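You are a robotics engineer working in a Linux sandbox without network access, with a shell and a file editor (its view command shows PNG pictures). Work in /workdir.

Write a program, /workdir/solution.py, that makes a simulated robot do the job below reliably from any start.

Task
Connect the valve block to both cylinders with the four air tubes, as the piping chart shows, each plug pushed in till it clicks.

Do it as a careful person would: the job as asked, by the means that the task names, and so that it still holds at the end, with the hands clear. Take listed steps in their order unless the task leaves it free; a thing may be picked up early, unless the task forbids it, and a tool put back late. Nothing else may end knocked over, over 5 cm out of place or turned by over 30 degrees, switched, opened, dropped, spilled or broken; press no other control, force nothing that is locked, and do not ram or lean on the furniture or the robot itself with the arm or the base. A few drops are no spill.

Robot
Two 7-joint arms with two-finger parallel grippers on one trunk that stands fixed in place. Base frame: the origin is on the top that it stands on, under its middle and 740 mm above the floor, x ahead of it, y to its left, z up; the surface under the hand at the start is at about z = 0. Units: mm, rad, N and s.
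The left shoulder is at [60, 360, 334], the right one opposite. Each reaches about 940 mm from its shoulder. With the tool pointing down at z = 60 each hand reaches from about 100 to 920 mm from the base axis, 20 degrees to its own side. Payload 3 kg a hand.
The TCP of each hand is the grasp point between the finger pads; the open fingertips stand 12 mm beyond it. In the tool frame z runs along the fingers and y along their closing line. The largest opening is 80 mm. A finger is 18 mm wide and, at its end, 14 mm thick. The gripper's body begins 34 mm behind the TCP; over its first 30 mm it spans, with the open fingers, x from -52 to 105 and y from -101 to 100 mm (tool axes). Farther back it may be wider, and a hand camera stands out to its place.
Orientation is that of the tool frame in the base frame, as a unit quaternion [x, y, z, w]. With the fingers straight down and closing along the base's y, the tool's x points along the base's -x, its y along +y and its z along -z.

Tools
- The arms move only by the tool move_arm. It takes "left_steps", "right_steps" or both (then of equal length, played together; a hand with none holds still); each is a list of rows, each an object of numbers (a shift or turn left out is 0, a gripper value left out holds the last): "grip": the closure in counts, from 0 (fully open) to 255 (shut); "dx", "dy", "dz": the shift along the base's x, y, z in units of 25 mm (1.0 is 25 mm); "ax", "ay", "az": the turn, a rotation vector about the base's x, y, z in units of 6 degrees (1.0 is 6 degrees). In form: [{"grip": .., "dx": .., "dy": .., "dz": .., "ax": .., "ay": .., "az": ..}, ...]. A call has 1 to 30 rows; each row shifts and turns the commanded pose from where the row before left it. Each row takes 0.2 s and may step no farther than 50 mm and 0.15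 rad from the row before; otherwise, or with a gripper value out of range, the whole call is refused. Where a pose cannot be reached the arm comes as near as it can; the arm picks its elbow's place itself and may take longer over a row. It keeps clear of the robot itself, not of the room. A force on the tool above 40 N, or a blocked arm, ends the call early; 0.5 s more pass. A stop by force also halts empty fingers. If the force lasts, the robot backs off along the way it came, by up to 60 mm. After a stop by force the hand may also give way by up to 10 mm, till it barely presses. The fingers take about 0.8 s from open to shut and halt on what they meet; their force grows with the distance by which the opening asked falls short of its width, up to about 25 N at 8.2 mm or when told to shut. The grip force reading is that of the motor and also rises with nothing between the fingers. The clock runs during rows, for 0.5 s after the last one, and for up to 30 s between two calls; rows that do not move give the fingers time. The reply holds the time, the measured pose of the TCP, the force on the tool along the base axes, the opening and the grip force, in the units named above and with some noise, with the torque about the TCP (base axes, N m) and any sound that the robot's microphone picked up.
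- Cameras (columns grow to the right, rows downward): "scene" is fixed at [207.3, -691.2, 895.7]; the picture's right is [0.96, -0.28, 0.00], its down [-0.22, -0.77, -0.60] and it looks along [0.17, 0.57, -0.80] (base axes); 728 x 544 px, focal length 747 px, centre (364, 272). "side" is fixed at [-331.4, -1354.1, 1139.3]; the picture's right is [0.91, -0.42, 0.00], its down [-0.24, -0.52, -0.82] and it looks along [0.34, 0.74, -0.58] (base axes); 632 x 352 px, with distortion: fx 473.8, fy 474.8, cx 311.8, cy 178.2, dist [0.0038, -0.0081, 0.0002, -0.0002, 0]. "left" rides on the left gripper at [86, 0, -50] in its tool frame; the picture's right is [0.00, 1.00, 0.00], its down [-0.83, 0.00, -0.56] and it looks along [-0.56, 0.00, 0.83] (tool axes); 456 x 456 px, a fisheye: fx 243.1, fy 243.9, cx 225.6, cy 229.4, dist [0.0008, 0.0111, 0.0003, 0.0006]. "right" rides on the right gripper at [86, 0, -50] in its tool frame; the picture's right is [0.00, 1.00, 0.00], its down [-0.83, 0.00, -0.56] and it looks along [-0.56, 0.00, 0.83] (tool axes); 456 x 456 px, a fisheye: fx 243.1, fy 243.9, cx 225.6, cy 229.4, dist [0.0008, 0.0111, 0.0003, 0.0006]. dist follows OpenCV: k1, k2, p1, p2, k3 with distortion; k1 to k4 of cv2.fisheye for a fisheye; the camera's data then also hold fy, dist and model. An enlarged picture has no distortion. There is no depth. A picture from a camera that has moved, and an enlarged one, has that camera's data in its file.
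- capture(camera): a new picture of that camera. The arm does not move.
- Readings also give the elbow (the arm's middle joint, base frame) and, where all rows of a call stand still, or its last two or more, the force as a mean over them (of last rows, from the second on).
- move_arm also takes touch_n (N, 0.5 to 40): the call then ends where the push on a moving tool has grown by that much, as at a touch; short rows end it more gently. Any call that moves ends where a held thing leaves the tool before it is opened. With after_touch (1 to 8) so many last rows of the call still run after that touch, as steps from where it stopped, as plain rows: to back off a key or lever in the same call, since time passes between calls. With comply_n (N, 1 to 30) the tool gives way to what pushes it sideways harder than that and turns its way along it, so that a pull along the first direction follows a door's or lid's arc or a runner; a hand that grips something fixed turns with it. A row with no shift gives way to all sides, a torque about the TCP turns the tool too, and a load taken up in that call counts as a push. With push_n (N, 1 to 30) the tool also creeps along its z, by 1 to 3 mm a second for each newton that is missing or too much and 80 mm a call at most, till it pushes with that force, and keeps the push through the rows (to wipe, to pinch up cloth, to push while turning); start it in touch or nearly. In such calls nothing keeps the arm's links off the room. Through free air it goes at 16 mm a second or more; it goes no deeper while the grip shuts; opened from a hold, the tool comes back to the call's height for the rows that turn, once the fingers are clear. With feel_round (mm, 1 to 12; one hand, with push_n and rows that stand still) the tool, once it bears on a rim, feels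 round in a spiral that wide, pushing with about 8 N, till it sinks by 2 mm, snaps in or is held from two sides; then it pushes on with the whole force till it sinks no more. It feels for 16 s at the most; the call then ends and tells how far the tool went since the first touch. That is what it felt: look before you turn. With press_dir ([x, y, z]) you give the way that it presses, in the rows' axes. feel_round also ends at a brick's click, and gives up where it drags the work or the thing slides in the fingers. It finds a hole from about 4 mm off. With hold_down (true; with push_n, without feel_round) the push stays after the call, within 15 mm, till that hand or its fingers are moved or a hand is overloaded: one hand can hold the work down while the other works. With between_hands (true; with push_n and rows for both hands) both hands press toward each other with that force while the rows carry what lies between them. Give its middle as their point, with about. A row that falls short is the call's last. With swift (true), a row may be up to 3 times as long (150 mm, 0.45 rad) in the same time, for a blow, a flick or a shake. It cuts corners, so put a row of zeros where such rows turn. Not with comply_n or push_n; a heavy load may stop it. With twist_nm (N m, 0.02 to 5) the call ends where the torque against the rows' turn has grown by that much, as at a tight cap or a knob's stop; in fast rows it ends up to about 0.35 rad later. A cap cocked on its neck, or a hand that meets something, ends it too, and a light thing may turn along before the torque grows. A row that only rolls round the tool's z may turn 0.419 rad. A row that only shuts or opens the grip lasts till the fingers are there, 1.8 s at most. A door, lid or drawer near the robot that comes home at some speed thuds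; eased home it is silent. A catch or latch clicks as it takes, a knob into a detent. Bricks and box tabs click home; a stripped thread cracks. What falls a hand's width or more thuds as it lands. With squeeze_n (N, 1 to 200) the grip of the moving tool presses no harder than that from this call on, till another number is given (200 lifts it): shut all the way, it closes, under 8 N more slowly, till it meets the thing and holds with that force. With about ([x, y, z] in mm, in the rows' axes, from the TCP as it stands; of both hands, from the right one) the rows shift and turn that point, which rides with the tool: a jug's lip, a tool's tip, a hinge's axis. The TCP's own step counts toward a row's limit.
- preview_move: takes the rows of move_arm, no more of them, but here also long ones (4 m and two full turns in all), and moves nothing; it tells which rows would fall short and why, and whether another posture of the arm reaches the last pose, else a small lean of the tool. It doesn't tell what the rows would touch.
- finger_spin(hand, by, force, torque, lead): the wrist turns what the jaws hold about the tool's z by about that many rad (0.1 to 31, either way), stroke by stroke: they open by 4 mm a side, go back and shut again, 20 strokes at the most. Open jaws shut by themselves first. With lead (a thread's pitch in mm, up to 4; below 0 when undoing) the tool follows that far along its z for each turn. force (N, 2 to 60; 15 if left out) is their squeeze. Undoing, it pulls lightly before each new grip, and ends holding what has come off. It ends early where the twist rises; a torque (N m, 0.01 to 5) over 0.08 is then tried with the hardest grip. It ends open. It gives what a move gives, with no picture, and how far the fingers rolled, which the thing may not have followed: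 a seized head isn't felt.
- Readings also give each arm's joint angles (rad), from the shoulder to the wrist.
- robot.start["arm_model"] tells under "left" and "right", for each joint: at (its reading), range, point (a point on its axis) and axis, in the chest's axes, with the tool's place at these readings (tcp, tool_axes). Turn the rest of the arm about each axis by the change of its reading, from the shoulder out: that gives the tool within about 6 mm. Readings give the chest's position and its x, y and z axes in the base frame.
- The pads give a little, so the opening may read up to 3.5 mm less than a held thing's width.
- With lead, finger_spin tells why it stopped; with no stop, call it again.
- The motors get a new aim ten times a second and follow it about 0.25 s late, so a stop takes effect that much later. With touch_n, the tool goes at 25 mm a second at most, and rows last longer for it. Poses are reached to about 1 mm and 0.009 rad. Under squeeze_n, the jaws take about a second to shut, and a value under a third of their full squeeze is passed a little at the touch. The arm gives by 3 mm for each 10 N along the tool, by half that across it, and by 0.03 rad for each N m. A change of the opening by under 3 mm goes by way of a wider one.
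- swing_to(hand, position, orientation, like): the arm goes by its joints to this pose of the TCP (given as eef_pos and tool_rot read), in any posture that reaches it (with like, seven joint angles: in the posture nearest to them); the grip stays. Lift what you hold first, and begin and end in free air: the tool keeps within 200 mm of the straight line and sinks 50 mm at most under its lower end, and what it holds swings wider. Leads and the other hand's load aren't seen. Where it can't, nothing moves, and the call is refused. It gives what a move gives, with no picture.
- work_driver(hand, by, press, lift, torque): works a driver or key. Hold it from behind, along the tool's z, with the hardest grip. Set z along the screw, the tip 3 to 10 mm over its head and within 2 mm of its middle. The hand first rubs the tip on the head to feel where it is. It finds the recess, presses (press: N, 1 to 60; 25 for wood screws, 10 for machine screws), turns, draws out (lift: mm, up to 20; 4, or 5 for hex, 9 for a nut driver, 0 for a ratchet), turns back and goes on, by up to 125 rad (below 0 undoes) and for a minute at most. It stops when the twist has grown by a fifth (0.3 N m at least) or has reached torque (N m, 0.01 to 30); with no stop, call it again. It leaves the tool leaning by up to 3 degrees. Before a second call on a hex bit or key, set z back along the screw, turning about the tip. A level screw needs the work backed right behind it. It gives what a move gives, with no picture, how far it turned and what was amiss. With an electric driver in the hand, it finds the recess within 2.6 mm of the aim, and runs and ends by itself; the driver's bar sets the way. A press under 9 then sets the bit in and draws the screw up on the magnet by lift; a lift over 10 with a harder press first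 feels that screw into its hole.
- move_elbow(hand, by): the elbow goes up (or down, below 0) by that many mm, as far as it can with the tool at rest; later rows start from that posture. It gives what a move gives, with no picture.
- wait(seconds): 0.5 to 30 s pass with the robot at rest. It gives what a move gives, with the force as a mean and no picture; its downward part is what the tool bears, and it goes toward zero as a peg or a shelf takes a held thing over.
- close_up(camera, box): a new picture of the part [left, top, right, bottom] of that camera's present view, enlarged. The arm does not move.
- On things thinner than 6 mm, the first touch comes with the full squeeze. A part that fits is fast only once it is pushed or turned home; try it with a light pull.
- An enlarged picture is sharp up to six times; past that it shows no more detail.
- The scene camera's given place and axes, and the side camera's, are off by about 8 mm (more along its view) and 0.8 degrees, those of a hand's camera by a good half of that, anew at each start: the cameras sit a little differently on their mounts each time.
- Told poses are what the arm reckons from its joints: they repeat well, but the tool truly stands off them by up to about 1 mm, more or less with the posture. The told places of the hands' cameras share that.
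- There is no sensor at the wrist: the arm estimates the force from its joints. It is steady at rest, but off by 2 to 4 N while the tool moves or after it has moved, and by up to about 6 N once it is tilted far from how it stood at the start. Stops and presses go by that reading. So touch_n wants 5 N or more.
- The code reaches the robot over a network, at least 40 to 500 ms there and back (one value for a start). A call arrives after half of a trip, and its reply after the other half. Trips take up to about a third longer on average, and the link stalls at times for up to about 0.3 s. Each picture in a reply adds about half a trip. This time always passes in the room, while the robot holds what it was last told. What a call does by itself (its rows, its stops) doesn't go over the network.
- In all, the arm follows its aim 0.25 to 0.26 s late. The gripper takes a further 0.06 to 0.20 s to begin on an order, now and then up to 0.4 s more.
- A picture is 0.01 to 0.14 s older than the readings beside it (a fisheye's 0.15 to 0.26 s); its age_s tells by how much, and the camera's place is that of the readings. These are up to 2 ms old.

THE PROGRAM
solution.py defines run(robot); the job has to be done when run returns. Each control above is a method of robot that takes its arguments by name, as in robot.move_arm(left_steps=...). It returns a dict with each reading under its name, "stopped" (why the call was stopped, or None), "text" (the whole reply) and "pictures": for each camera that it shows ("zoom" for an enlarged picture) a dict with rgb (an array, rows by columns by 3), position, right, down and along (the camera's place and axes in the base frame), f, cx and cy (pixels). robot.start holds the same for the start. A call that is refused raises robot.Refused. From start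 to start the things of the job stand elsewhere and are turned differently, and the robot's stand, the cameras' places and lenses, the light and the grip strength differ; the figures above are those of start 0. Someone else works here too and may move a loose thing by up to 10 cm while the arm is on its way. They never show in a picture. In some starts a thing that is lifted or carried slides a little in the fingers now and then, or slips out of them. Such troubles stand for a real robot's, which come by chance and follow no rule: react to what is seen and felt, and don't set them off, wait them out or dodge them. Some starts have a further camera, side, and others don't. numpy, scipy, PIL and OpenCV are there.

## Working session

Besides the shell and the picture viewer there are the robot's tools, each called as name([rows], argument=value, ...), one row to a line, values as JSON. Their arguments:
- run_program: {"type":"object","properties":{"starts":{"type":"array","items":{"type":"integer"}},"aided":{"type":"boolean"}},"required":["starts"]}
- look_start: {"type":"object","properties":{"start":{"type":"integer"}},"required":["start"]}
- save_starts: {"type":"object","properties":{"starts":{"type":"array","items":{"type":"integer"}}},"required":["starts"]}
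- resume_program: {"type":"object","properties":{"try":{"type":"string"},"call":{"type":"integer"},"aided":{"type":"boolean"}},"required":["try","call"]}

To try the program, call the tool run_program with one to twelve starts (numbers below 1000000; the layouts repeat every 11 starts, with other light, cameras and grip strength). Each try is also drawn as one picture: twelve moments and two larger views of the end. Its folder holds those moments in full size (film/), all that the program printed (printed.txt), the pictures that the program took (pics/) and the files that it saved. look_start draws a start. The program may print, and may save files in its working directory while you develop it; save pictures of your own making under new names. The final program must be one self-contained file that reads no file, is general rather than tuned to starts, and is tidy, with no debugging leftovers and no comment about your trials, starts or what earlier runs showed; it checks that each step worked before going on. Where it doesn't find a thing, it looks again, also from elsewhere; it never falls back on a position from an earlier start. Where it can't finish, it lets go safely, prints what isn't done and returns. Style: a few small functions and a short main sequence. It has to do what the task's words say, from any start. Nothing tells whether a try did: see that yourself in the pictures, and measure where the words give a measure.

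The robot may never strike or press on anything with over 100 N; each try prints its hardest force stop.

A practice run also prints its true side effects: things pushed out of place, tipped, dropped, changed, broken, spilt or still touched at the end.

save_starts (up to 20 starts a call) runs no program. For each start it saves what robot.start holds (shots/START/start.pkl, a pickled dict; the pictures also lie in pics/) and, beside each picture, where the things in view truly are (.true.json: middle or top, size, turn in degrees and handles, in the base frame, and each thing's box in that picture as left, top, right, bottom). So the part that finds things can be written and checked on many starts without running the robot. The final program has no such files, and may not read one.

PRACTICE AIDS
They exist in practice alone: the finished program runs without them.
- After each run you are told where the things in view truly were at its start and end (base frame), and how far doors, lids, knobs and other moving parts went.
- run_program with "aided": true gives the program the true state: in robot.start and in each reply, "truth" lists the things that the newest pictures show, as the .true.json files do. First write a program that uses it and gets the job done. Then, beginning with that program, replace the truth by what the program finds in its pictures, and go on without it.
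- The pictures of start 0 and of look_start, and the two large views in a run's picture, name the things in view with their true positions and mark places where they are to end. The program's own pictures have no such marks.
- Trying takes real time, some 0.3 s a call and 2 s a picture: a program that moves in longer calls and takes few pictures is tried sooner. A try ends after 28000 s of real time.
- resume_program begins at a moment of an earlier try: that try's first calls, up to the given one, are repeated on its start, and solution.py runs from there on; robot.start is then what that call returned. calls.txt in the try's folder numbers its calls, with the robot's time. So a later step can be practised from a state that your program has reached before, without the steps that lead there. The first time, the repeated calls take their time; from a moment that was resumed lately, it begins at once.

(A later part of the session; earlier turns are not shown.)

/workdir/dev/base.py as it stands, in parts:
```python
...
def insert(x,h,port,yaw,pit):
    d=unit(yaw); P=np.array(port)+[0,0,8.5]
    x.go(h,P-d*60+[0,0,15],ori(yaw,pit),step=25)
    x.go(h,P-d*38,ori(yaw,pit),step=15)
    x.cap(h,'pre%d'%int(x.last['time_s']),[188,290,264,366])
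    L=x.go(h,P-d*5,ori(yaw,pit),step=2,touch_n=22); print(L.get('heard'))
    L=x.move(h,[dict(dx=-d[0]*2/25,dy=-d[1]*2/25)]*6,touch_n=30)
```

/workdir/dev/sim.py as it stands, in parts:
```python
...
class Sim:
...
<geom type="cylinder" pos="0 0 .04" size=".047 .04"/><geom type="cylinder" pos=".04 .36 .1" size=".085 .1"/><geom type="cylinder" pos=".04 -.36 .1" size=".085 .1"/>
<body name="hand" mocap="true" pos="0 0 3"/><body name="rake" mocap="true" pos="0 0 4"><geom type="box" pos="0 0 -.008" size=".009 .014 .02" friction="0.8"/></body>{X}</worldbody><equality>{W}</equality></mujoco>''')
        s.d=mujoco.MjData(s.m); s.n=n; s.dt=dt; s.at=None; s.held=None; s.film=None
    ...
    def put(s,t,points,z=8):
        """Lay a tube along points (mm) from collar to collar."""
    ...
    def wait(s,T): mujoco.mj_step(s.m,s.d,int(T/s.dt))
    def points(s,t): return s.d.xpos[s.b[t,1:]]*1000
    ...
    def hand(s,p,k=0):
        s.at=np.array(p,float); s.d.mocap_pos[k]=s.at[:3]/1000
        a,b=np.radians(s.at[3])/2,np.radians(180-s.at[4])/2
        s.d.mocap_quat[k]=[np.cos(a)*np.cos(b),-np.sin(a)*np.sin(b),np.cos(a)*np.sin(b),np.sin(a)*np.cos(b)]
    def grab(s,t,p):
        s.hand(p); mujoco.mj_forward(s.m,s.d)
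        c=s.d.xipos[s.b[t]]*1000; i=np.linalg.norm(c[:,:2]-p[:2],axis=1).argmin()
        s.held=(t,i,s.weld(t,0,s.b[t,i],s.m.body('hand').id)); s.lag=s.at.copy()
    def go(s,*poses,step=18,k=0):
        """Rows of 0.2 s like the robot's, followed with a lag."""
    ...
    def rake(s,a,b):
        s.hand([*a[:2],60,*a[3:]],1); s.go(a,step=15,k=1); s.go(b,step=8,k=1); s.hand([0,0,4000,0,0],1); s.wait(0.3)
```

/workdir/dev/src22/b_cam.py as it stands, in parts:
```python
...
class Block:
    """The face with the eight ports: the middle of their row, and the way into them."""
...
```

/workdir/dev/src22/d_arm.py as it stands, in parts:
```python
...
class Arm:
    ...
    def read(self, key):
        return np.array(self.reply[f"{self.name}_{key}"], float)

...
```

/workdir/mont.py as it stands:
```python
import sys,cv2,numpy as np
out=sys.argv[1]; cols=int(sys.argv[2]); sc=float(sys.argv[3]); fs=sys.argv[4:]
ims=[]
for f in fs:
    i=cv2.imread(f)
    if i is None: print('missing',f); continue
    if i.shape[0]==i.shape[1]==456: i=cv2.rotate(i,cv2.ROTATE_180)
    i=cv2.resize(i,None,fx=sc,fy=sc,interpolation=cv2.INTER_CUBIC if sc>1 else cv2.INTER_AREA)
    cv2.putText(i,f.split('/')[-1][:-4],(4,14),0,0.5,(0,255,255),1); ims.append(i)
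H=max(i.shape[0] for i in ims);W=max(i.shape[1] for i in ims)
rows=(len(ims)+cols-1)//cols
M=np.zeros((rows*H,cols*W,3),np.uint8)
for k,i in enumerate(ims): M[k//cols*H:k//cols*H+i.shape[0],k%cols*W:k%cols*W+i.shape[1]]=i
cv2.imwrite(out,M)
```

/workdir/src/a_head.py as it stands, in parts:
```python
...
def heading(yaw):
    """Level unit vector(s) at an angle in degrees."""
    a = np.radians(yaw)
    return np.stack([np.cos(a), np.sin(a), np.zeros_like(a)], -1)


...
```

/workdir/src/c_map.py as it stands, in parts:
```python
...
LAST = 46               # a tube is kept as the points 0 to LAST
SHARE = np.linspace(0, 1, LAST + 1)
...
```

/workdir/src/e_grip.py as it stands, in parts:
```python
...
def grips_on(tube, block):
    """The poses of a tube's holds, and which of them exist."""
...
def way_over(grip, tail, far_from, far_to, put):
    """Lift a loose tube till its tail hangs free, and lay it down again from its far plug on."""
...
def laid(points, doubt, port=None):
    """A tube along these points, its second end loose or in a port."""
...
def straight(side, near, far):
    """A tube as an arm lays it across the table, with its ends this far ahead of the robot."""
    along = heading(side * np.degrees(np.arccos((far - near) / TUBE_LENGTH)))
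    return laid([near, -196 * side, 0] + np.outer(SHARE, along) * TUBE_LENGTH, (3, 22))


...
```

View /workdir/start0/pics/000_scene.png

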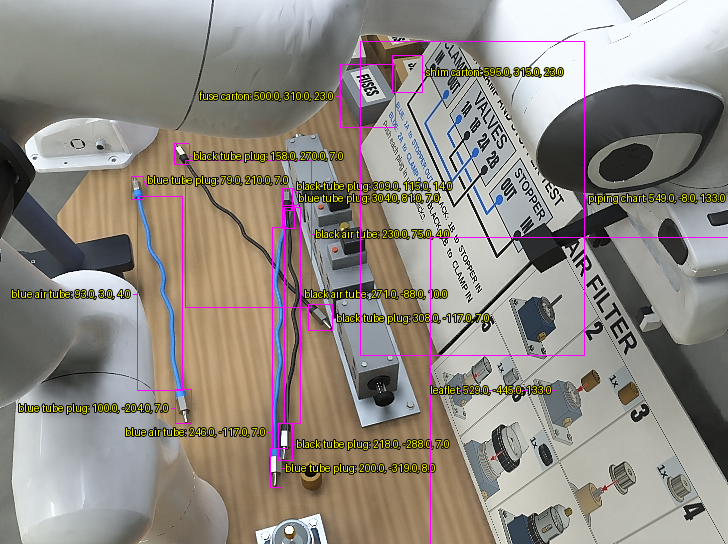

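View /workdir/v/Ea_10.png

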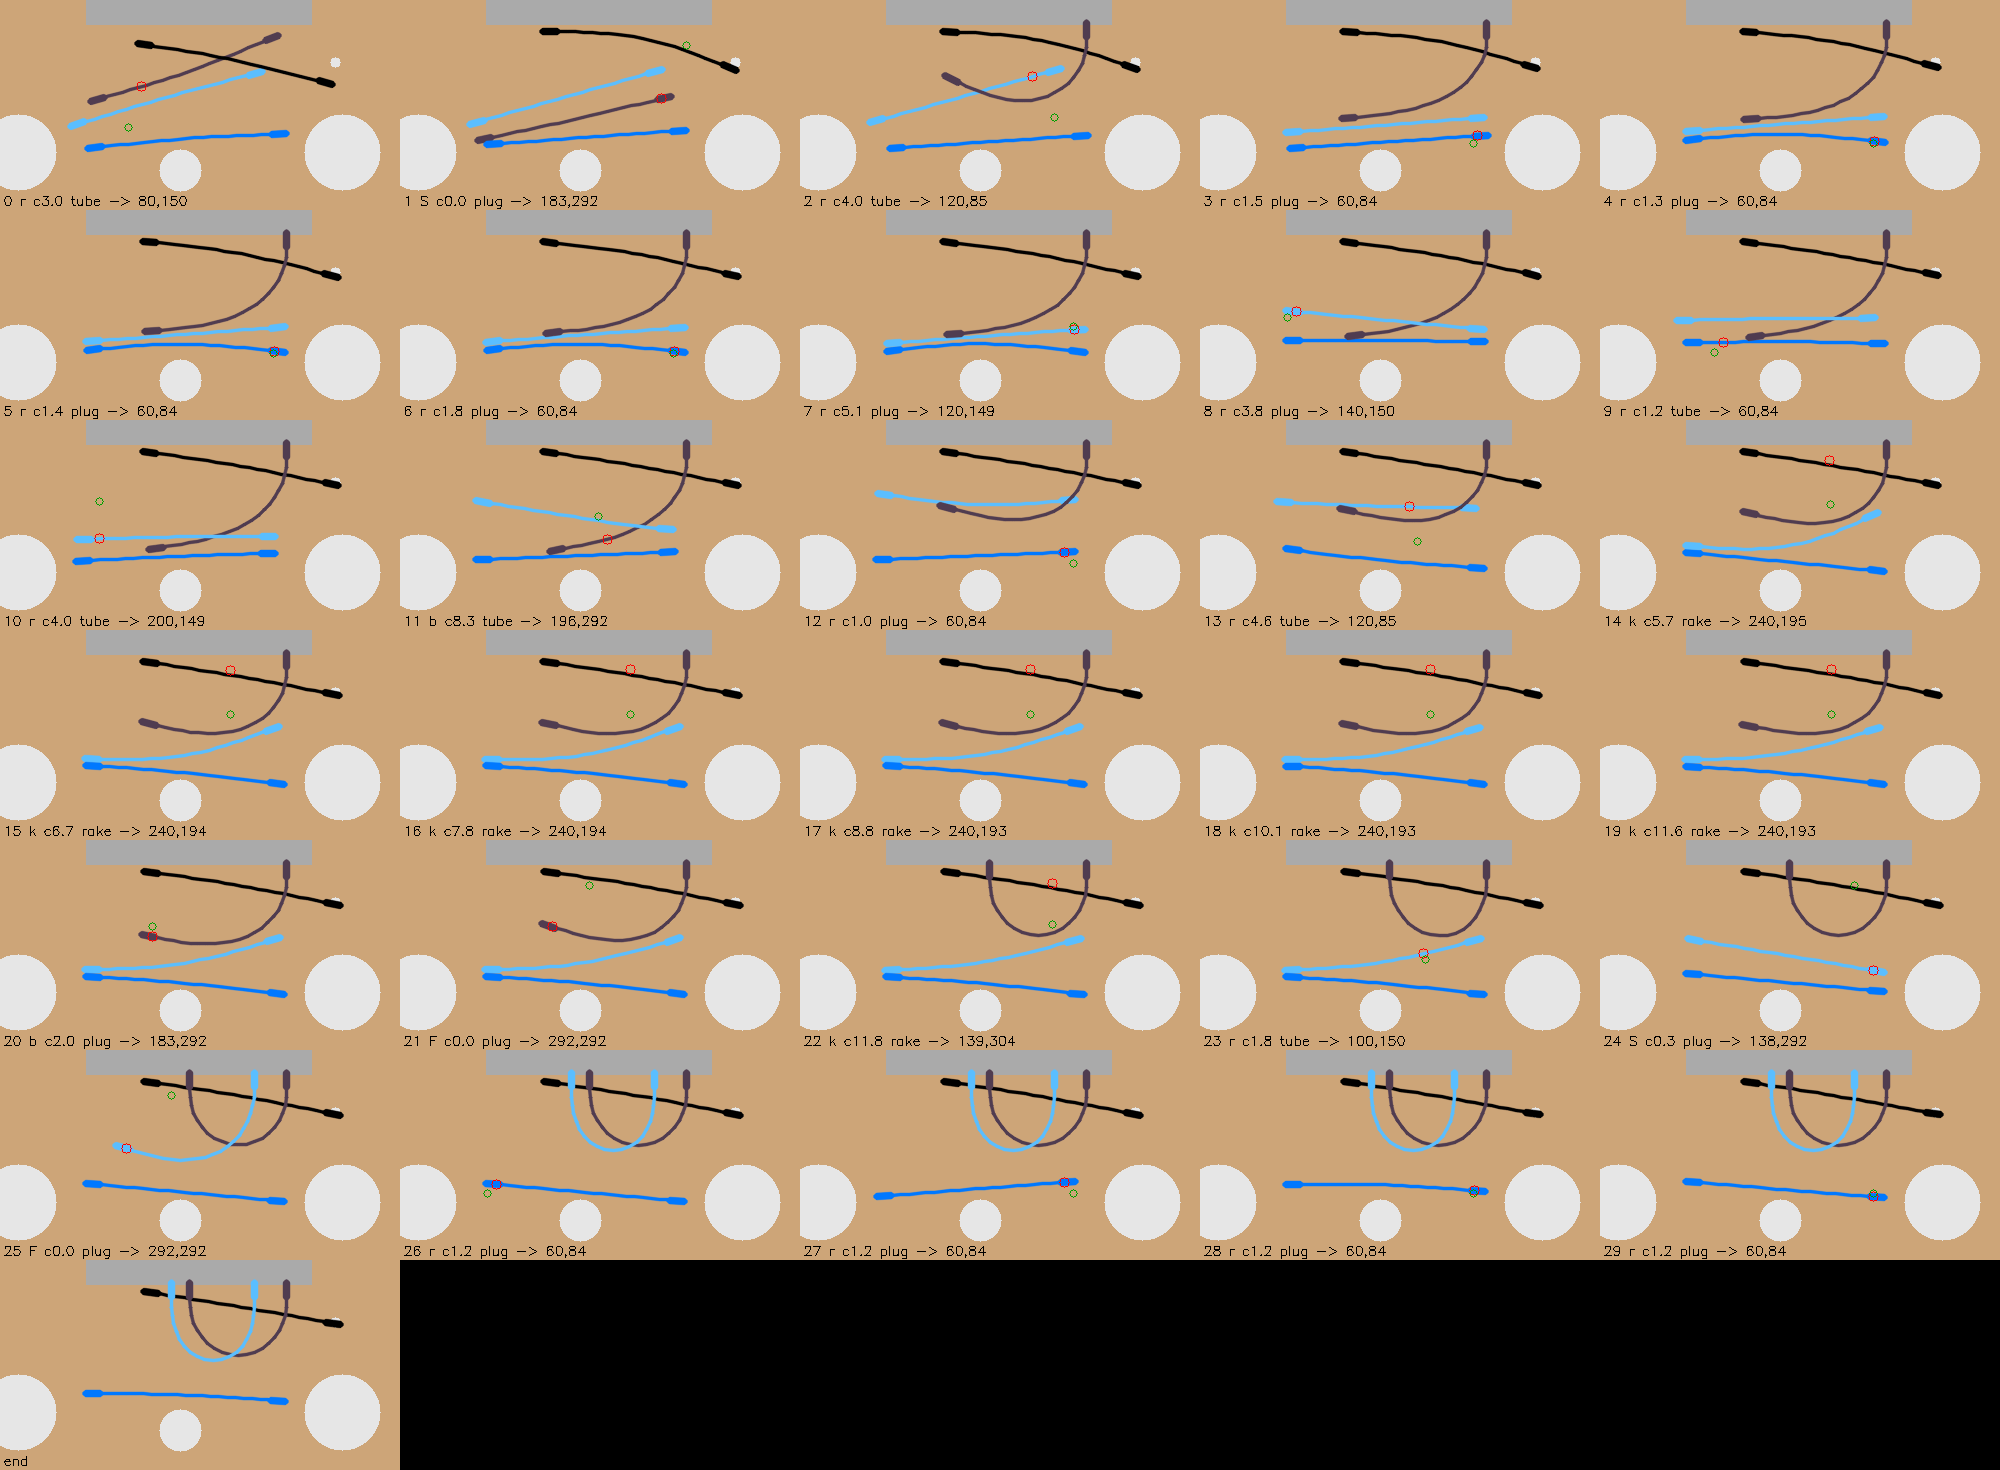

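View /workdir/v/Ea_0.png

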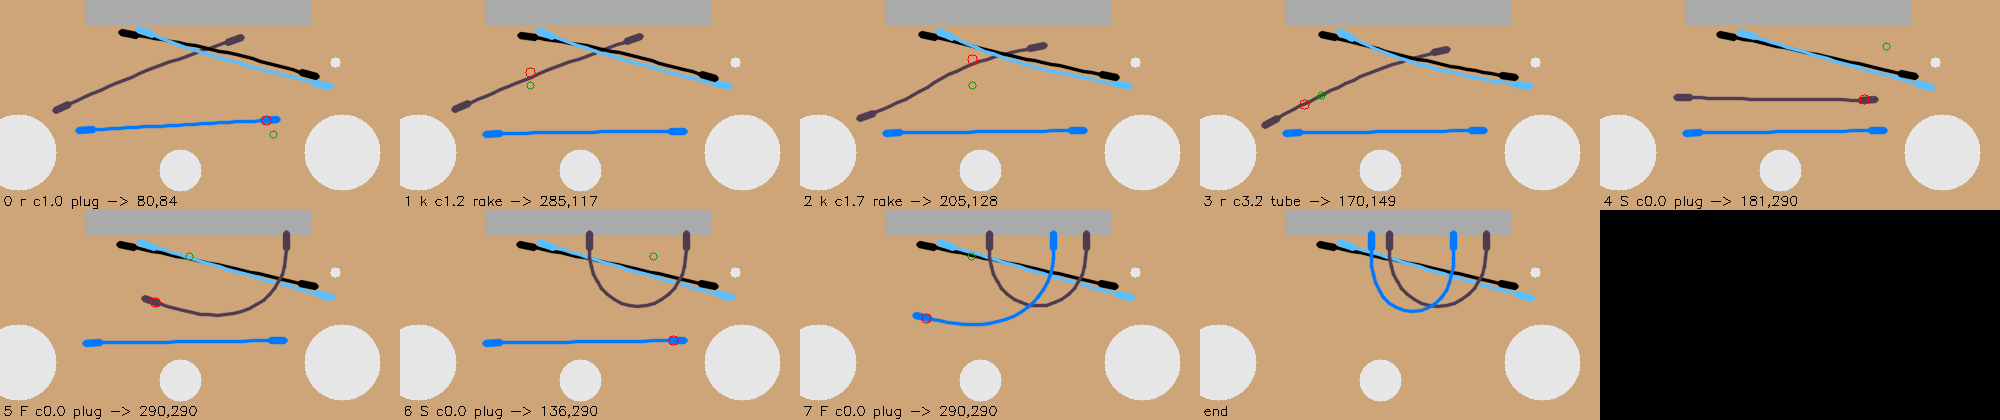

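View /workdir/v/Ea_4.png

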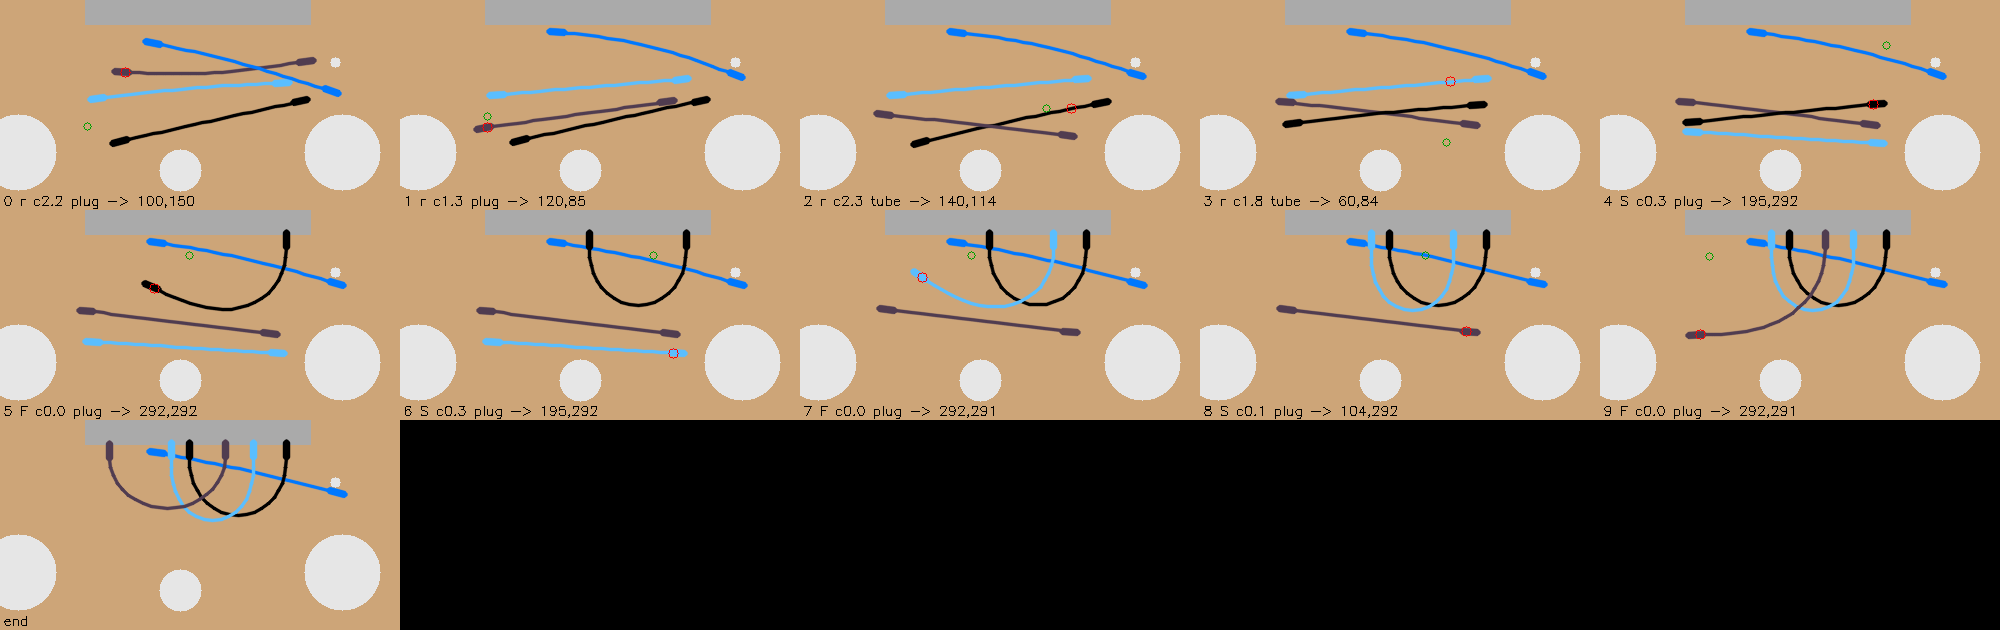

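```bash
cd /workdir && grep -h -A3 "RAKE" runs/02[0-2]*/log.txt | cut -c1-230 | head -70; ls v/L*.png
```

```text
 814.9    RAKE bla3 c4.1 rake 38 [253  49  16 180 -38]  -> (16,254,120) (219,3,-44)
 842.6 #15 right  cpu 132 blu0 (153,-175,-83) (119,194,91) | blu1 (63,-187,-94) (62,187,93) | bla2 (212,-8,-55) - | bla3 (150,44,87) STOPPER IN
 842.6    RELAY blu0 c1.4 plug 46 [119 206  16  92  20]  -> (140,196,99) (199,-171,-80)
 898.8 #16 right  cpu 140 blu0 (56,-183,-90) - | blu1 (154,-174,-85) (139,195,92) | bla2 (148,43,99) STOPPER IN | bla3 (112,-64,-67) -
--
 170.9    RAKE bla3 c1.2 rake 5 [234  72  16 180 -38]  -> (177,111,83) (243,-256,-73)
 192.9 #4 right  cpu 34 blu0 (277,41,78) (177,-317,-105) | blu1 (108,174,80) (60,-193,-95) | bla2 (129,173,83) (117,-194,-94) | bla3 (184,108,92) (243,-254,-77)
 211.6    RELAY blu0 c1.8 tube 38 [ 195 -258   16 -110   20]  -> (175,-196,-83) (130,173,96)
 253.2 #5 left  cpu 43 blu0 (174,-189,-84) (130,178,99) | blu1 (107,175,84) (62,-192,-98) | bla2 (259,-242,-94) (205,118,106) | bla3 (140,168,80) (118,-194,-93)
v/L0.png
v/L1.png
v/L10.png
v/L2.png
v/L3.png
v/L4.png
v/L5.png
v/L6.png
v/L7.png
v/L8.png
v/L9.png
```

```bash
cd /workdir && python mont.py v/allL.png 4 0.56 v/L{0,1,2,3,4,5,6,7,8,9,10}.png && python -c "
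import cv2; print(cv2.imread('/workdir/v/allL.png').shape)"
```

```text
(690, 1972, 3)
```

View /workdir/v/allL.png

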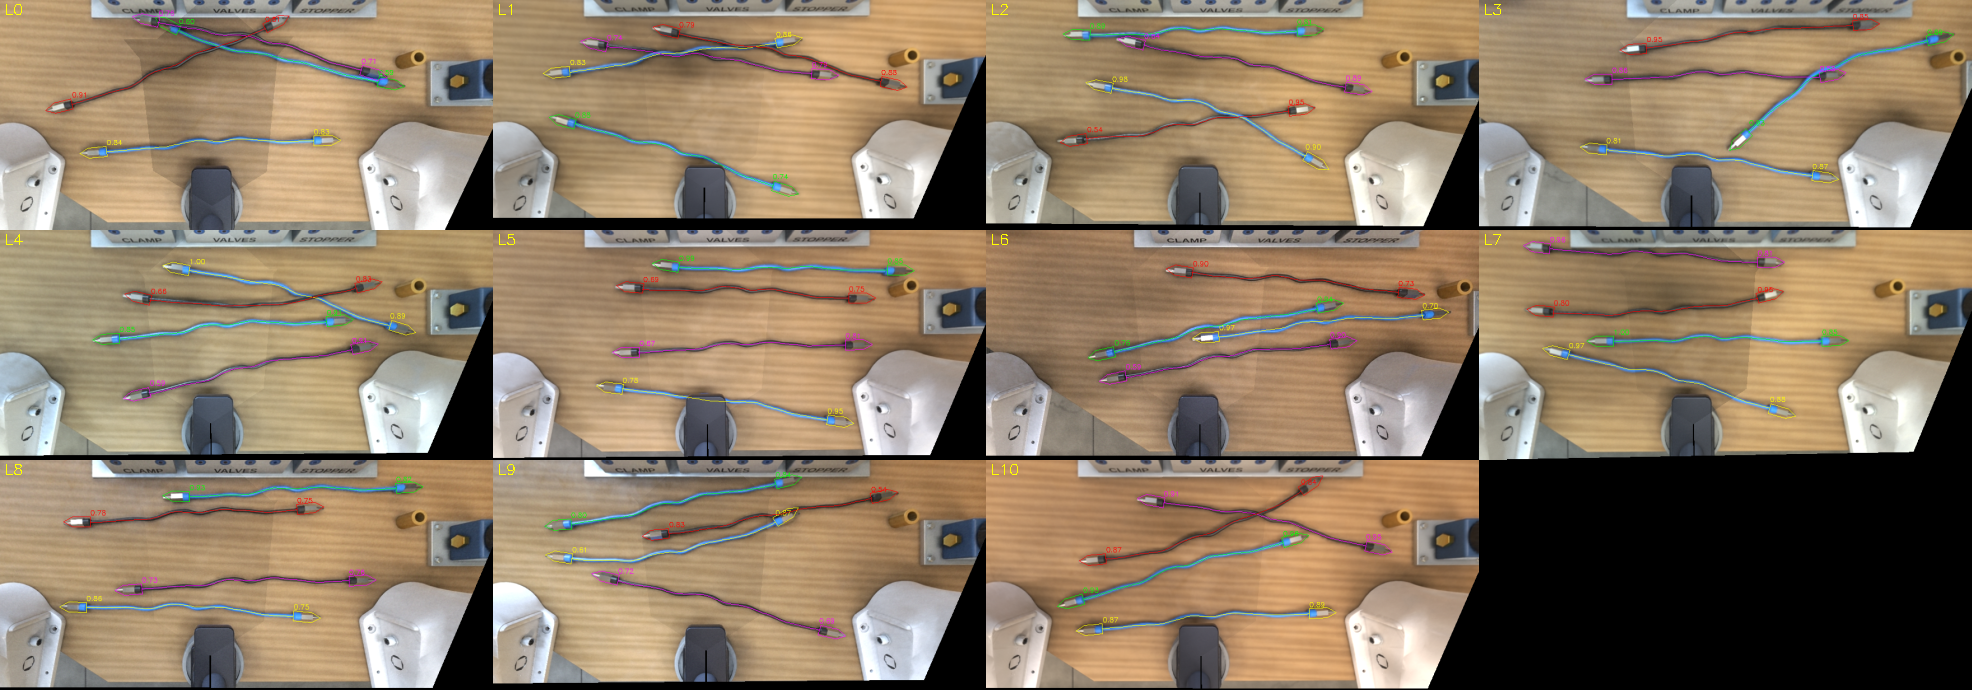

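```bash
cd /workdir && grep -h -B1 "RAKE" runs/0[12]*/log.txt | cut -c1-230 | head -30
```

```text
 794.4 #14 left  cpu 123 blu0 (97,167,90) (66,-202,-104) | blu1 (120,193,95) (153,-176,-82) | bla2 (154,48,88) STOPPER IN | bla3 (17,252,128) (287,2,-41)
 814.9    RAKE bla3 c4.1 rake 38 [253  49  16 180 -38]  -> (16,254,120) (219,3,-44)
--
 155.5 #3 left  cpu 25 blu0 (178,-316,-105) (278,41,78) | blu1 (62,-191,-96) (110,175,79) | bla2 (118,-194,-93) (131,175,83) | bla3 (224,110,75) (244,-254,-74)
 170.9    RAKE bla3 c1.2 rake 5 [234  72  16 180 -38]  -> (177,111,83) (243,-256,-73)
```

```bash
cd /workdir && for s in 4 7; do echo == $s; cut -c1-200 runs/022_start$s/log.txt | grep -v inhand | head -64; done
```

```text
== 4
  24.9 block left [325.3 -39.3  45.2  -0. ]
  50.0 block right [324.3 -39.6  46.    0.1]
  50.0 #1 right  cpu 8 blu0 (177,-317,-106) (276,40,78) | blu1 (184,-204,-85) (154,166,93) | bla2 (133,-249,-79) (59,112,104) | bla3 (223,109,75) (243,-256,-75)
  67.1    RELAY bla2 c1.3 tube 12 [ 120 -154   13  -86    0]  -> (120,-196,-86) (99,175,93)
 104.4 #2 left  cpu 17 blu0 (278,41,78) (177,-315,-106) | blu1 (156,166,94) (185,-203,-86) | bla2 (118,-194,-94) (144,175,104) | bla3 (244,-256,-75) (224,112,76)
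 104.4    RELAY blu1 c1.5 tube 40 [ 183 -157   13  -92    0]  -> (60,-196,-96) (100,173,83)
 155.5 #3 left  cpu 25 blu0 (178,-316,-105) (278,41,78) | blu1 (62,-191,-96) (110,175,79) | bla2 (118,-194,-93) (131,175,83) | bla3 (224,110,75) (244,-254,-74)
 170.9    RAKE bla3 c1.2 rake 5 [234  72  16 180 -38]  -> (177,111,83) (243,-256,-73)
 192.9 #4 right  cpu 34 blu0 (277,41,78) (177,-317,-105) | blu1 (108,174,80) (60,-193,-95) | bla2 (129,173,83) (117,-194,-94) | bla3 (184,108,92) (243,-254,-77)
 211.6    RELAY blu0 c1.8 tube 38 [ 195 -258   16 -110   20]  -> (175,-196,-83) (130,173,96)
 253.2 #5 left  cpu 43 blu0 (174,-189,-84) (130,178,99) | blu1 (107,175,84) (62,-192,-98) | bla2 (259,-242,-94) (205,118,106) | bla3 (140,168,80) (118,-194,-93)
 253.2    START bla3 c0.1 plug 46 [ 118 -206   16  -94   20] STOPPER IN -> (208,50,63)
 297.7         move_arm heard snap stop None [ 306.1 -235.5   53.3] {'touch_n': 24}
 297.7      press STOPPER IN True [-19.2  -0.2  53.1] [-12.3  -1.7  -1.2]
 306.0 #6 left  cpu 51 blu0 (62,-192,-99) (107,175,85) | blu1 (175,-186,-88) (164,182,90) | bla2 (179,31,72) STOPPER IN | bla3 (204,119,110) (259,-245,-94)
 322.8    RELAY bla3 c2.2 tube 4 [217  90  13 113   0]  -> (60,196,105) (159,-162,-74)
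 362.7 #7 right  cpu 59 blu0 (105,175,87) (61,-193,-100) | blu1 (162,180,90) (172,-190,-86) | bla2 (177,31,72) STOPPER IN | bla3 (60,202,106) (182,-144,-63)
 362.7    RELAY blu1 c1.4 tube 6 [164 133  13  91   0]  -> (140,196,88) (130,-175,-91)
 408.5 #8 right  cpu 67 blu0 (105,175,84) (61,-193,-99) | blu1 (149,-177,-89) (139,195,91) | bla2 (168,40,80) STOPPER IN | bla3 (41,183,96) (174,-149,-56)
 408.5    FINISH bla2 c0.7 plug 0 [171  51  16  81  20] 1B ->
 438.4      press 1B False [-34.1   1.1  53.2] [-3.   0.5 -1.1]
 444.0         move_arm heard snap stop stopped in row 3 (right hand): it sank and bears again, or is held from two sides; the commanded pose is now the measured one [306.2 -20.   51.4] {'push_n': 22,
 455.0 #9 right  cpu 73 blu0 (61,-193,-100) (105,175,84) | blu1 (142,202,97) (168,-166,-93) | bla2 1B STOPPER IN | bla3 (196,-143,-57) (43,183,100)
 471.7    START blu0 c0.1 plug 0 [  59 -205   16 -101   20] STOPPER OUT -> (207,122,63)
 510.1         move_arm heard snap stop None [ 308.1 -163.4   52.7] {'touch_n': 24}
 510.1      press STOPPER OUT True [-17.2  -0.1  52.5] [-14.7  -0.8  -1.3]
 522.3 #10 left  cpu 82 blu0 (198,114,63) STOPPER OUT | blu1 (173,-167,-97) (148,203,105) | bla2 1B STOPPER IN | bla3 (101,206,106) (196,-148,-64)
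 538.2    FINISH blu0 c0.3 plug 0 [204 124  16  64  20] 1A ->
 562.0         move_arm heard snap stop None [308.2  20.   51.2] {'touch_n': 24}
 562.0      press 1A True [-16.   -0.4  50.2] [-10.2   0.2  -9.6]
 571.5 #11 right  cpu 89 blu0 1A STOPPER OUT | blu1 (146,203,105) (172,-167,-97) | bla2 STOPPER IN 1B | bla3 (98,207,106) (187,-127,-73)
 571.5    START blu1 c1.8 plug 0 [143 215  16 105  20] CLAMP OUT -> (121,-195,-88)
 615.4         move_arm heard snap stop None [307.6  83.7  52.9] {'touch_n': 24}
 615.4      press CLAMP OUT True [-16.5  -0.7  51.9] [-10.3  -1.9  -2.6]
 624.4 #12 right  cpu 96 blu0 1A STOPPER OUT | blu1 (117,-183,-92) CLAMP OUT | bla2 1B STOPPER IN | bla3 (178,-113,-86) (98,207,106)
 639.1    FINISH blu1 c0.3 plug 0 [ 117 -195   16  -93   20] 2A ->
 648.1         move_arm heard None stop stopped in row 4 (left hand): the arm was blocked (arm near the robot's body); the commanded pose is now the measured one [ 117.7 -195.5   28.5] {'touch_n': 8}
 650.2         move_arm heard None stop stopped in row 8 (left hand): the arm was blocked (arm near the robot's body); the commanded pose is now the measured one [ 117.5 -194.8   17.9] {'touch_n': 8}
 666.8         move_arm heard snap stop None [307.3 -59.4  55.7] {'touch_n': 24}
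 666.8      press 2A True [-18.   -0.1  55.5] [-18.6   1.5   1.6]
 678.1 #13 left  cpu 102 blu0 2A CLAMP OUT | blu1 1A STOPPER OUT | bla2 1B STOPPER IN | bla3 (185,-125,-70) (101,206,106)
 693.5    RELAY bla3 c1.3 plug 46 [ 98 218  16 106  20]  -> (100,196,90) (100,-176,-90)
 726.6         move_arm heard None stop stopped in row 17 (right hand): the arm was blocked (arm near the robot's body); the commanded pose is now the measured one [100.2 207.3  35.6] {'touch_n': 10}
 726.6      carry failed op 14.6 [100.2 207.3  35.6  89.8  20.1]
 727.4         move_arm heard None stop stopped in row 1 (right hand): the arm was blocked (arm near the robot's body); the commanded pose is now the measured one [100.2 207.3  35.6] {}
 727.4      carry failed op 14.6 [100.2 207.3  35.6  89.8  20.1]
 728.6      FAILED [100.2 207.3  35.5  89.8  20.1] 22.6
 735.2 #14 right  cpu 109 blu0 STOPPER OUT 1A | blu1 CLAMP OUT 2A | bla2 STOPPER IN 1B | bla3 (51,-165,-105) (101,199,89)
 750.3      unreachable left 22 [  57. -135.   13.  -99.    0.] [ 103. -164.   17.  -95.    0.] left hand would fall short: row 24 (row 24: the arm would meet the robot's body; short by 22.0 mm and 0.
 750.3      unreachable left 22 [  57. -135.   13.  -99.    0.] [ 100. -164.   17.  -90.    0.] left hand would fall short: row 24 (row 24: the arm would meet the robot's body; short by 35.0 mm and 0.
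 759.3    START bla3 c1.5 plug 46 [102 211  16  90  20] CLAMP IN -> (104,-118,-93)
 795.1         move_arm heard snap stop None [303.8 156.1  53.9] {'touch_n': 24}
 795.1      press CLAMP IN True [-20.2  -0.3  52.9] [-13.7  -2.3  -1.3]
 803.3 #15 right  cpu 115 blu0 CLAMP OUT 2A | blu1 1A STOPPER OUT | bla2 STOPPER IN 1B | bla3 (84,-97,-105) CLAMP IN
 817.5      unreachable left 8 [ 142.   74.   13. -122.    0.] [ 122.   74.   17. -131.    0.] left hand would fall short: row 20 (row 20: the arm would meet the robot's body; short by 25.0 mm and 0.0
 817.5      unreachable left 8 [ 142.   74.   13. -122.    0.] [ 118.   80.   17. -136.    0.] left hand would fall short: row 19, 20 (row 19: the arm would meet the robot's body; short by 5.0 mm and 
 817.5      unreachable left 8 [ 142.   74.   13. -122.    0.] [ 118.   80.   17. -136.    0.] left hand would fall short: row 19, 20 (row 19: the arm would meet the robot's body; short by 5.0 mm and 
 817.5      unreachable left 8 [ 142.   74.   13. -122.    0.] [ 122.   74.   17. -131.    0.] left hand would fall short: row 20 (row 20: the arm would meet the robot's body; short by 25.0 mm and 0.0
 817.5    BEND bla3 c12.0 tube 22 [ 142   74   13 -122    0]  -> (50,-91,-109)
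 833.6         move_arm heard pop stop stopped in row 16 (left hand): the force on the tool passed its limit at 52 N (the readings are from after the stop); the commande [140.5  75.5 158.2] {}
 833.6      carry failed op 4.6 [ 140.5   75.5  158.2 -127.3   -0.6]
 844.1      FAILED [ 143.1   74.2   16.5 -121.8    0. ] 13.8
 862.1      regrip STOPPER IN True 14.6
 864.6      press STOPPER IN False [-21.9  -0.4  52.9] [-18.8   2.2   0. ]
== 7
  25.0 block left [325.1 -39.8  45.7   0. ]
  49.4 block right [325.5 -39.4  45.2  -0. ]
  49.4 #1 right  cpu 9 blu0 (31,-137,-106) (128,220,75) | blu1 (150,-229,-87) (152,139,89) | bla2 (317,254,82) (293,-117,-92) | bla3 (228,-118,-74) (205,252,83)
  66.3    RELAY bla3 c1.1 tube 4 [221 -87  16 -77  20]  -> (205,-196,-89) (200,175,90)
 102.7 #2 left  cpu 17 blu0 (149,-232,-87) (151,139,89) | blu1 (30,-138,-106) (127,219,76) | bla2 (204,-195,-90) (209,174,87) | bla3 (293,-117,-89) (316,252,82)
 102.7    RELAY blu0 c1.3 tube 10 [ 150 -153   13 -100    0]  -> (100,-196,-99) (159,171,80)
 148.4 #3 left  cpu 26 blu0 (127,219,76) (30,-139,-106) | blu1 (187,167,76) (96,-193,-105) | bla2 (317,252,82) (293,-117,-89) | bla3 (204,-195,-89) (209,174,89)
 165.0    RELAY blu0 c1.4 tube 10 [108 142  13  76   0]  -> (120,196,96) (160,-173,-83)
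 202.4 #4 right  cpu 33 blu0 (96,-192,-107) (187,167,75) | blu1 (124,196,95) (166,-171,-80) | bla2 (204,-194,-89) (210,176,89) | bla3 (293,-116,-89) (317,253,82)
 202.4    RELAY bla2 c1.8 tube 38 [206 113  13  88   0]  -> (60,196,112) (200,-148,-67)
 249.9 #5 right  cpu 41 blu0 (187,167,76) (96,-192,-107) | blu1 (124,195,94) (166,-171,-80) | bla2 (317,253,83) (293,-117,-90) | bla3 (62,194,114) (217,-142,-66)
 265.6    START bla3 c0.0 plug 46 [ 222 -153   16  -66   20] STOPPER IN -> (208,50,63)
 300.4         move_arm heard snap stop None [ 304.7 -235.9   54.3] {'touch_n': 24}
 300.4      press STOPPER IN True [-20.5  -0.1  53.6] [-15.3   1.5  -0.6]
 308.0 #6 left  cpu 50 blu0 (124,196,95) (165,-173,-76) | blu1 (96,-193,-106) (187,167,75) | bla2 (316,253,82) (293,-116,-89) | bla3 (164,39,74) STOPPER IN
 308.0    RELAY blu1 c1.1 plug 0 [  93 -205   16 -107   20]  -> (60,-196,-96) (100,173,83)
 359.8 #7 left  cpu 57 blu0 (144,165,71) (60,-195,-98) | blu1 (185,201,86) (166,-167,-87) | bla2 (317,252,82) (293,-116,-89) | bla3 (169,45,83) STOPPER IN
 375.9    RELAY blu1 c1.6 tube 8 [179 138  13  83   0]  -> (60,196,100) (130,-169,-79)
 416.0 #8 right  cpu 65 blu0 (60,-193,-98) (144,165,72) | blu1 (60,194,105) (156,-162,-72) | bla2 (317,253,82) (293,-116,-89) | bla3 (161,40,80) STOPPER IN
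 416.0    BEND bla3 c1.1 plug 0 [164  52  13  81   0]  -> (183,52,70)
 448.5 #9 right  cpu 74 blu0 (60,-193,-98) (144,165,73) | blu1 (156,-163,-73) (60,194,104) | bla2 (317,253,83) (293,-117,-89) | bla3 (188,48,76) STOPPER IN
 448.5    FINISH bla3 c0.0 plug 0 [191  59  16  76  20] 1B ->
 479.2         move_arm heard snap stop None [308.  -19.6  54.3] {'touch_n': 24}
 479.2      press 1B True [-17.5  -0.2  54.1] [-12.9   0.1   3. ]
 490.9 #10 right  cpu 80 blu0 (60,-194,-98) (144,166,72) | blu1 (157,-162,-73) (60,194,104) | bla2 1B STOPPER IN | bla3 (318,254,83) (293,-116,-91)
 507.4    START blu0 c0.0 plug 0 [  59 -205   16  -99   20] STOPPER OUT -> (183,124,70)
 545.2      press STOPPER OUT False [-22.1   0.1  54.6] [-20.5   6.2   3.6]
 549.5      regrip STOPPER OUT True 12.8
 550.9      press STOPPER OUT False [-17.8   0.   52.7] [-9.   4.9 -0.2]
 555.0      regrip STOPPER OUT True 12.6
 556.8         move_arm heard snap stop None [ 307.  -163.8   56.3] {'touch_n': 24}
 556.8      press STOPPER OUT True [-18.2   0.   55.6] [-9.9  6.5  6.5]
 568.4 #11 left  cpu 89 blu0 (132,221,102) (171,-147,-91) | blu1 (165,128,79) STOPPER OUT | bla2 STOPPER IN 1B | bla3 (293,-117,-88) (317,253,82)
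 584.6    RELAY blu0 c1.3 plug 0 [130 232  16 103  20]  -> (100,196,90) (100,-176,-90)
 625.8 #12 right  cpu 97 blu0 (164,122,85) STOPPER OUT | blu1 (101,-174,-90) (101,197,90) | bla2 STOPPER IN 1B | bla3 (293,-117,-90) (317,253,83)
 625.8    FINISH blu0 c0.4 plug 0 [166 134  16  86  20] 1A ->
 657.1      press 1A False [-19.6  -0.   56.1] [-0.2  0.4  3.9]
 660.5      regrip 1A True 12.6
 662.6         move_arm heard snap stop stopped in row 7 (right hand): the force on the tool changed by as much as was asked; the commanded pose now lies on the row's lin [301.1  20.8  55. ] {'touch_n
 662.6      press 1A True [-24.4   0.2  54.8] [-1.6 -1.4  1.5]
 672.0 #13 right  cpu 103 blu0 STOPPER OUT 1A | blu1 (101,-174,-90) (101,197,90) | bla2 1B STOPPER IN | bla3 (317,253,83) (293,-117,-89)
 686.8    START blu1 c0.5 plug 0 [ 102 -186   16  -90   20] 2A -> (87,208,98)
 722.7      press 2A False [-29.2  -0.1  53.8] [-3.8  0.9  1.1]
 763.7      FAILED [ 102.  -191.3   18.4  -90.1   20. ] 21.8
 770.6 #14 left  cpu 110 blu0 1A STOPPER OUT | blu1 (104,-178,-97) (167,186,76) | bla2 STOPPER IN 1B | bla3 (292,-116,-88) (316,252,82)
 770.6    RELAY blu1 c1.4 tube 6 [ 110 -132   13  -93    0]  -> (100,-196,-90) (100,176,90)
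 815.7 #15 left  cpu 117 blu0 STOPPER OUT 1A | blu1 (102,-197,-90) (115,174,86) | bla2 STOPPER IN 1B | bla3 (317,252,82) (293,-116,-89)
 815.7    START blu1 c0.0 plug 0 [ 103 -209   16  -91   20] 2A -> (69,198,104)
 830.3         move_arm heard None stop stopped in row 2 (left hand): the arm was blocked (arm near the robot's body); the commanded pose is now the measured one [ 103.  -209.1   40.2] {'touch_n': 8}
 831.4         move_arm heard None stop stopped in row 3 (left hand): the arm was blocked (arm near the robot's body); the commanded pose is now the measured one [ 103.1 -209.6   38.9] {'touch_n': 8}
 831.4      lower failed [ 103.1 -209.6   38.9  -88.7   20.3] [ 102.9 -208.8   15.7  -88.8   20. ]
 831.4      take failed op 21.6 z 38.9
 831.4      FAILED [ 103.1 -209.6   38.9  -88.7   20.3] 21.6
 837.5 #16 left  cpu 124 blu0 1A STOPPER OUT | blu1 (102,-197,-89) (114,174,86) | bla2 STOPPER IN 1B | bla3 (292,-116,-88) (316,252,82)
 837.5    START blu1 c1.0 plug 0 [ 102 -209   16  -89   20] 2A -> (69,198,104)
 880.6      press 2A False [-21.6   0.3  54. ] [-22.5   3.6   2.5]
 884.7      regrip 2A True 12.8
 886.1      press 2A False [-16.8  -0.1  54.3] [-12.6   5.6   0.7]
 890.4      regrip 2A True 12.6
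 892.4         move_arm heard snap stop None [305.3 -59.7  54.7] {'touch_n': 24}
 892.4      press 2A True [-19.8   0.1  54. ] [-20.5   5.9   3.5]
 901.1 #17 left  cpu 131 blu0 STOPPER OUT 1A | blu1 (53,186,115) 2A | bla2 STOPPER IN 1B | bla3 (292,-116,-88) (317,253,82)
 916.0    FINISH blu1 c0.3 plug 0 [ 49 196  16 115  20] CLAMP OUT ->
 944.7         move_arm heard snap stop None [307.2  84.5  54. ] {'touch_n': 24}
```

```bash
cd /workdir && cp -r src dev/src23 && python - <<'E'
import re
s=open('dev/sim.py').read()
s=s.replace('''<geom type="box" pos="0 0 -.008" size=".009 .014 .02" friction="0.8"/>''','''<geom type="box" pos="0 0 0" size=".0025 .014 .03" friction="0.05" priority="1"/>''')
s=s.replace('''        s.hand([*a[:2],60,*a[3:]],1); s.go(a,step=15,k=1); s.go(b,step=8,k=1); s.hand([0,0,4000,0,0],1); s.wait(0.3)''',
'''        P=lambda p,z:np.array([*p[:2],z,p[3],0.])
        s.hand(P(a,60),1); s.go(P(a,29),step=15,k=1); s.go(P(b,29),step=6,k=1); s.hand([0,0,4000,0,0],1); s.wait(0.3)''')
open('dev/sim.py','w').write(s)
E
cat > dev/t_fling.py <<'E'
import pickle,sys,time,glob,os
exec(''.join(open(f).read() for f in sorted(glob.glob('dev/src23/[a-f]*.py'))))
sys.path.insert(0,'dev'); from sim import Sim,N
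np.set_printoptions(precision=0,suppress=True,linewidth=160)
block=Block([325,-40,45,0])
for ang in map(float,sys.argv[1:]):
  for u in (0.15,0.4,0.65,0.88):
    out=[]
    for v in (0.12,0.35,0.65,0.88):
        S=Sim(2); A=np.array([170,-190,0])+np.outer(SHARE,heading(90.))*372
        c=A[int(u*LAST)]; B=c+np.outer(SHARE-v,heading(90+ang))*372
        S.put(1,[(-900,-186),(-900,186)]); S.put(0,A,z=8); S.wait(.3); S.put(1,B,z=20); S.wait(.5); b0=S.points(1).copy()
        T=laid(A,(0,0)); g=grips_on(T,block)[0][0,0]; L=straight(1,60,85)
        way=way_over(g,427,A[-1],L.ends[1],g)
        S.grab(0,g); S.go(*way[:8]); S.wait(.5); d=S.points(1)-b0
        out.append('%4d,%4d|%4d,%4d'%(*d[0,:2],*d[-1,:2]))
    print('ang',ang,'u',u,'   '.join(out),flush=True)
E
(OMP_NUM_THREADS=1 python dev/t_fling.py 10 25 > /tmp/f1 &) ; OMP_NUM_THREADS=1 python dev/t_fling.py -10 -25 > /tmp/f2; sleep 3; cat /tmp/f1 /tmp/f2
```

```text
ang 10.0 u 0.15   64,  11|  74,  12     38,   8|  42,   8     20,   4|  25,   5      7,  13|  25,  16
ang 10.0 u 0.4   33,   4|  35,   5     66,   9|  78,  11     27,   5|  27,   5     17,   3|  18,   4
ang 10.0 u 0.65  -16,   1| -15,   1     45,   9|  47,  10     31,   7|  43,   9     15,   3|  16,   3
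ang 10.0 u 0.88   31,   3|  31,   4     32,   4|  33,   4     41,   9|  42,  10     30,   7|  42,   9
ang 25.0 u 0.15   58,  45|  92,  55     30,  27| 116,  55     10,  49|  67,  70     -4,  25|  40,  42
ang 25.0 u 0.4   55,  58|  46,  43     59,  29|  92,  42     20,  14|  75,  35      1,   3|  24,  12
ang 25.0 u 0.65   25,   5|   2,  -6     49,   2|  49,   3     28,  12|  60,  25     12,   8|  41,  18
ang -10.0 u 0.15  -64,  11| -74,  12    -25,   6| -54,  10      5,   0| -29,   3     20,  10|  -1,  14
ang -10.0 u 0.4  -66,  13| -67,  14    -66,   9| -78,  11    -12,   3| -43,   6      0,   0|   0,   0
ang -10.0 u 0.65  -49,   9| -50,   9    -52,  11| -53,  11    -31,   7| -45,   9    -27,   4| -28,   4
ang -10.0 u 0.88  -33,   4| -32,   4    -40,   7| -41,   7    -41,   9| -42,  10    -30,   7| -44,   9
ang -25.0 u 0.15  -57,  37|-117,  56    -31,  29|-116,  56      3,   5| -62,  25      8, -14|  48,  24
ang -25.0 u 0.4  -65,  42| -59,  38    -59,  29| -92,  42    -21,  70|-167, 170      1,   8| -46,  27
ang -25.0 u 0.65  -62,  32| -60,  31    -57,  30| -59,  30    -43,  18| -69,  29    -13,  10| -40,  25
ang -25.0 u 0.88  -31, -10| -39,  -6    -34,  15| -34,  15    -44,  19| -46,  20    -23,  11| -26,  12
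```

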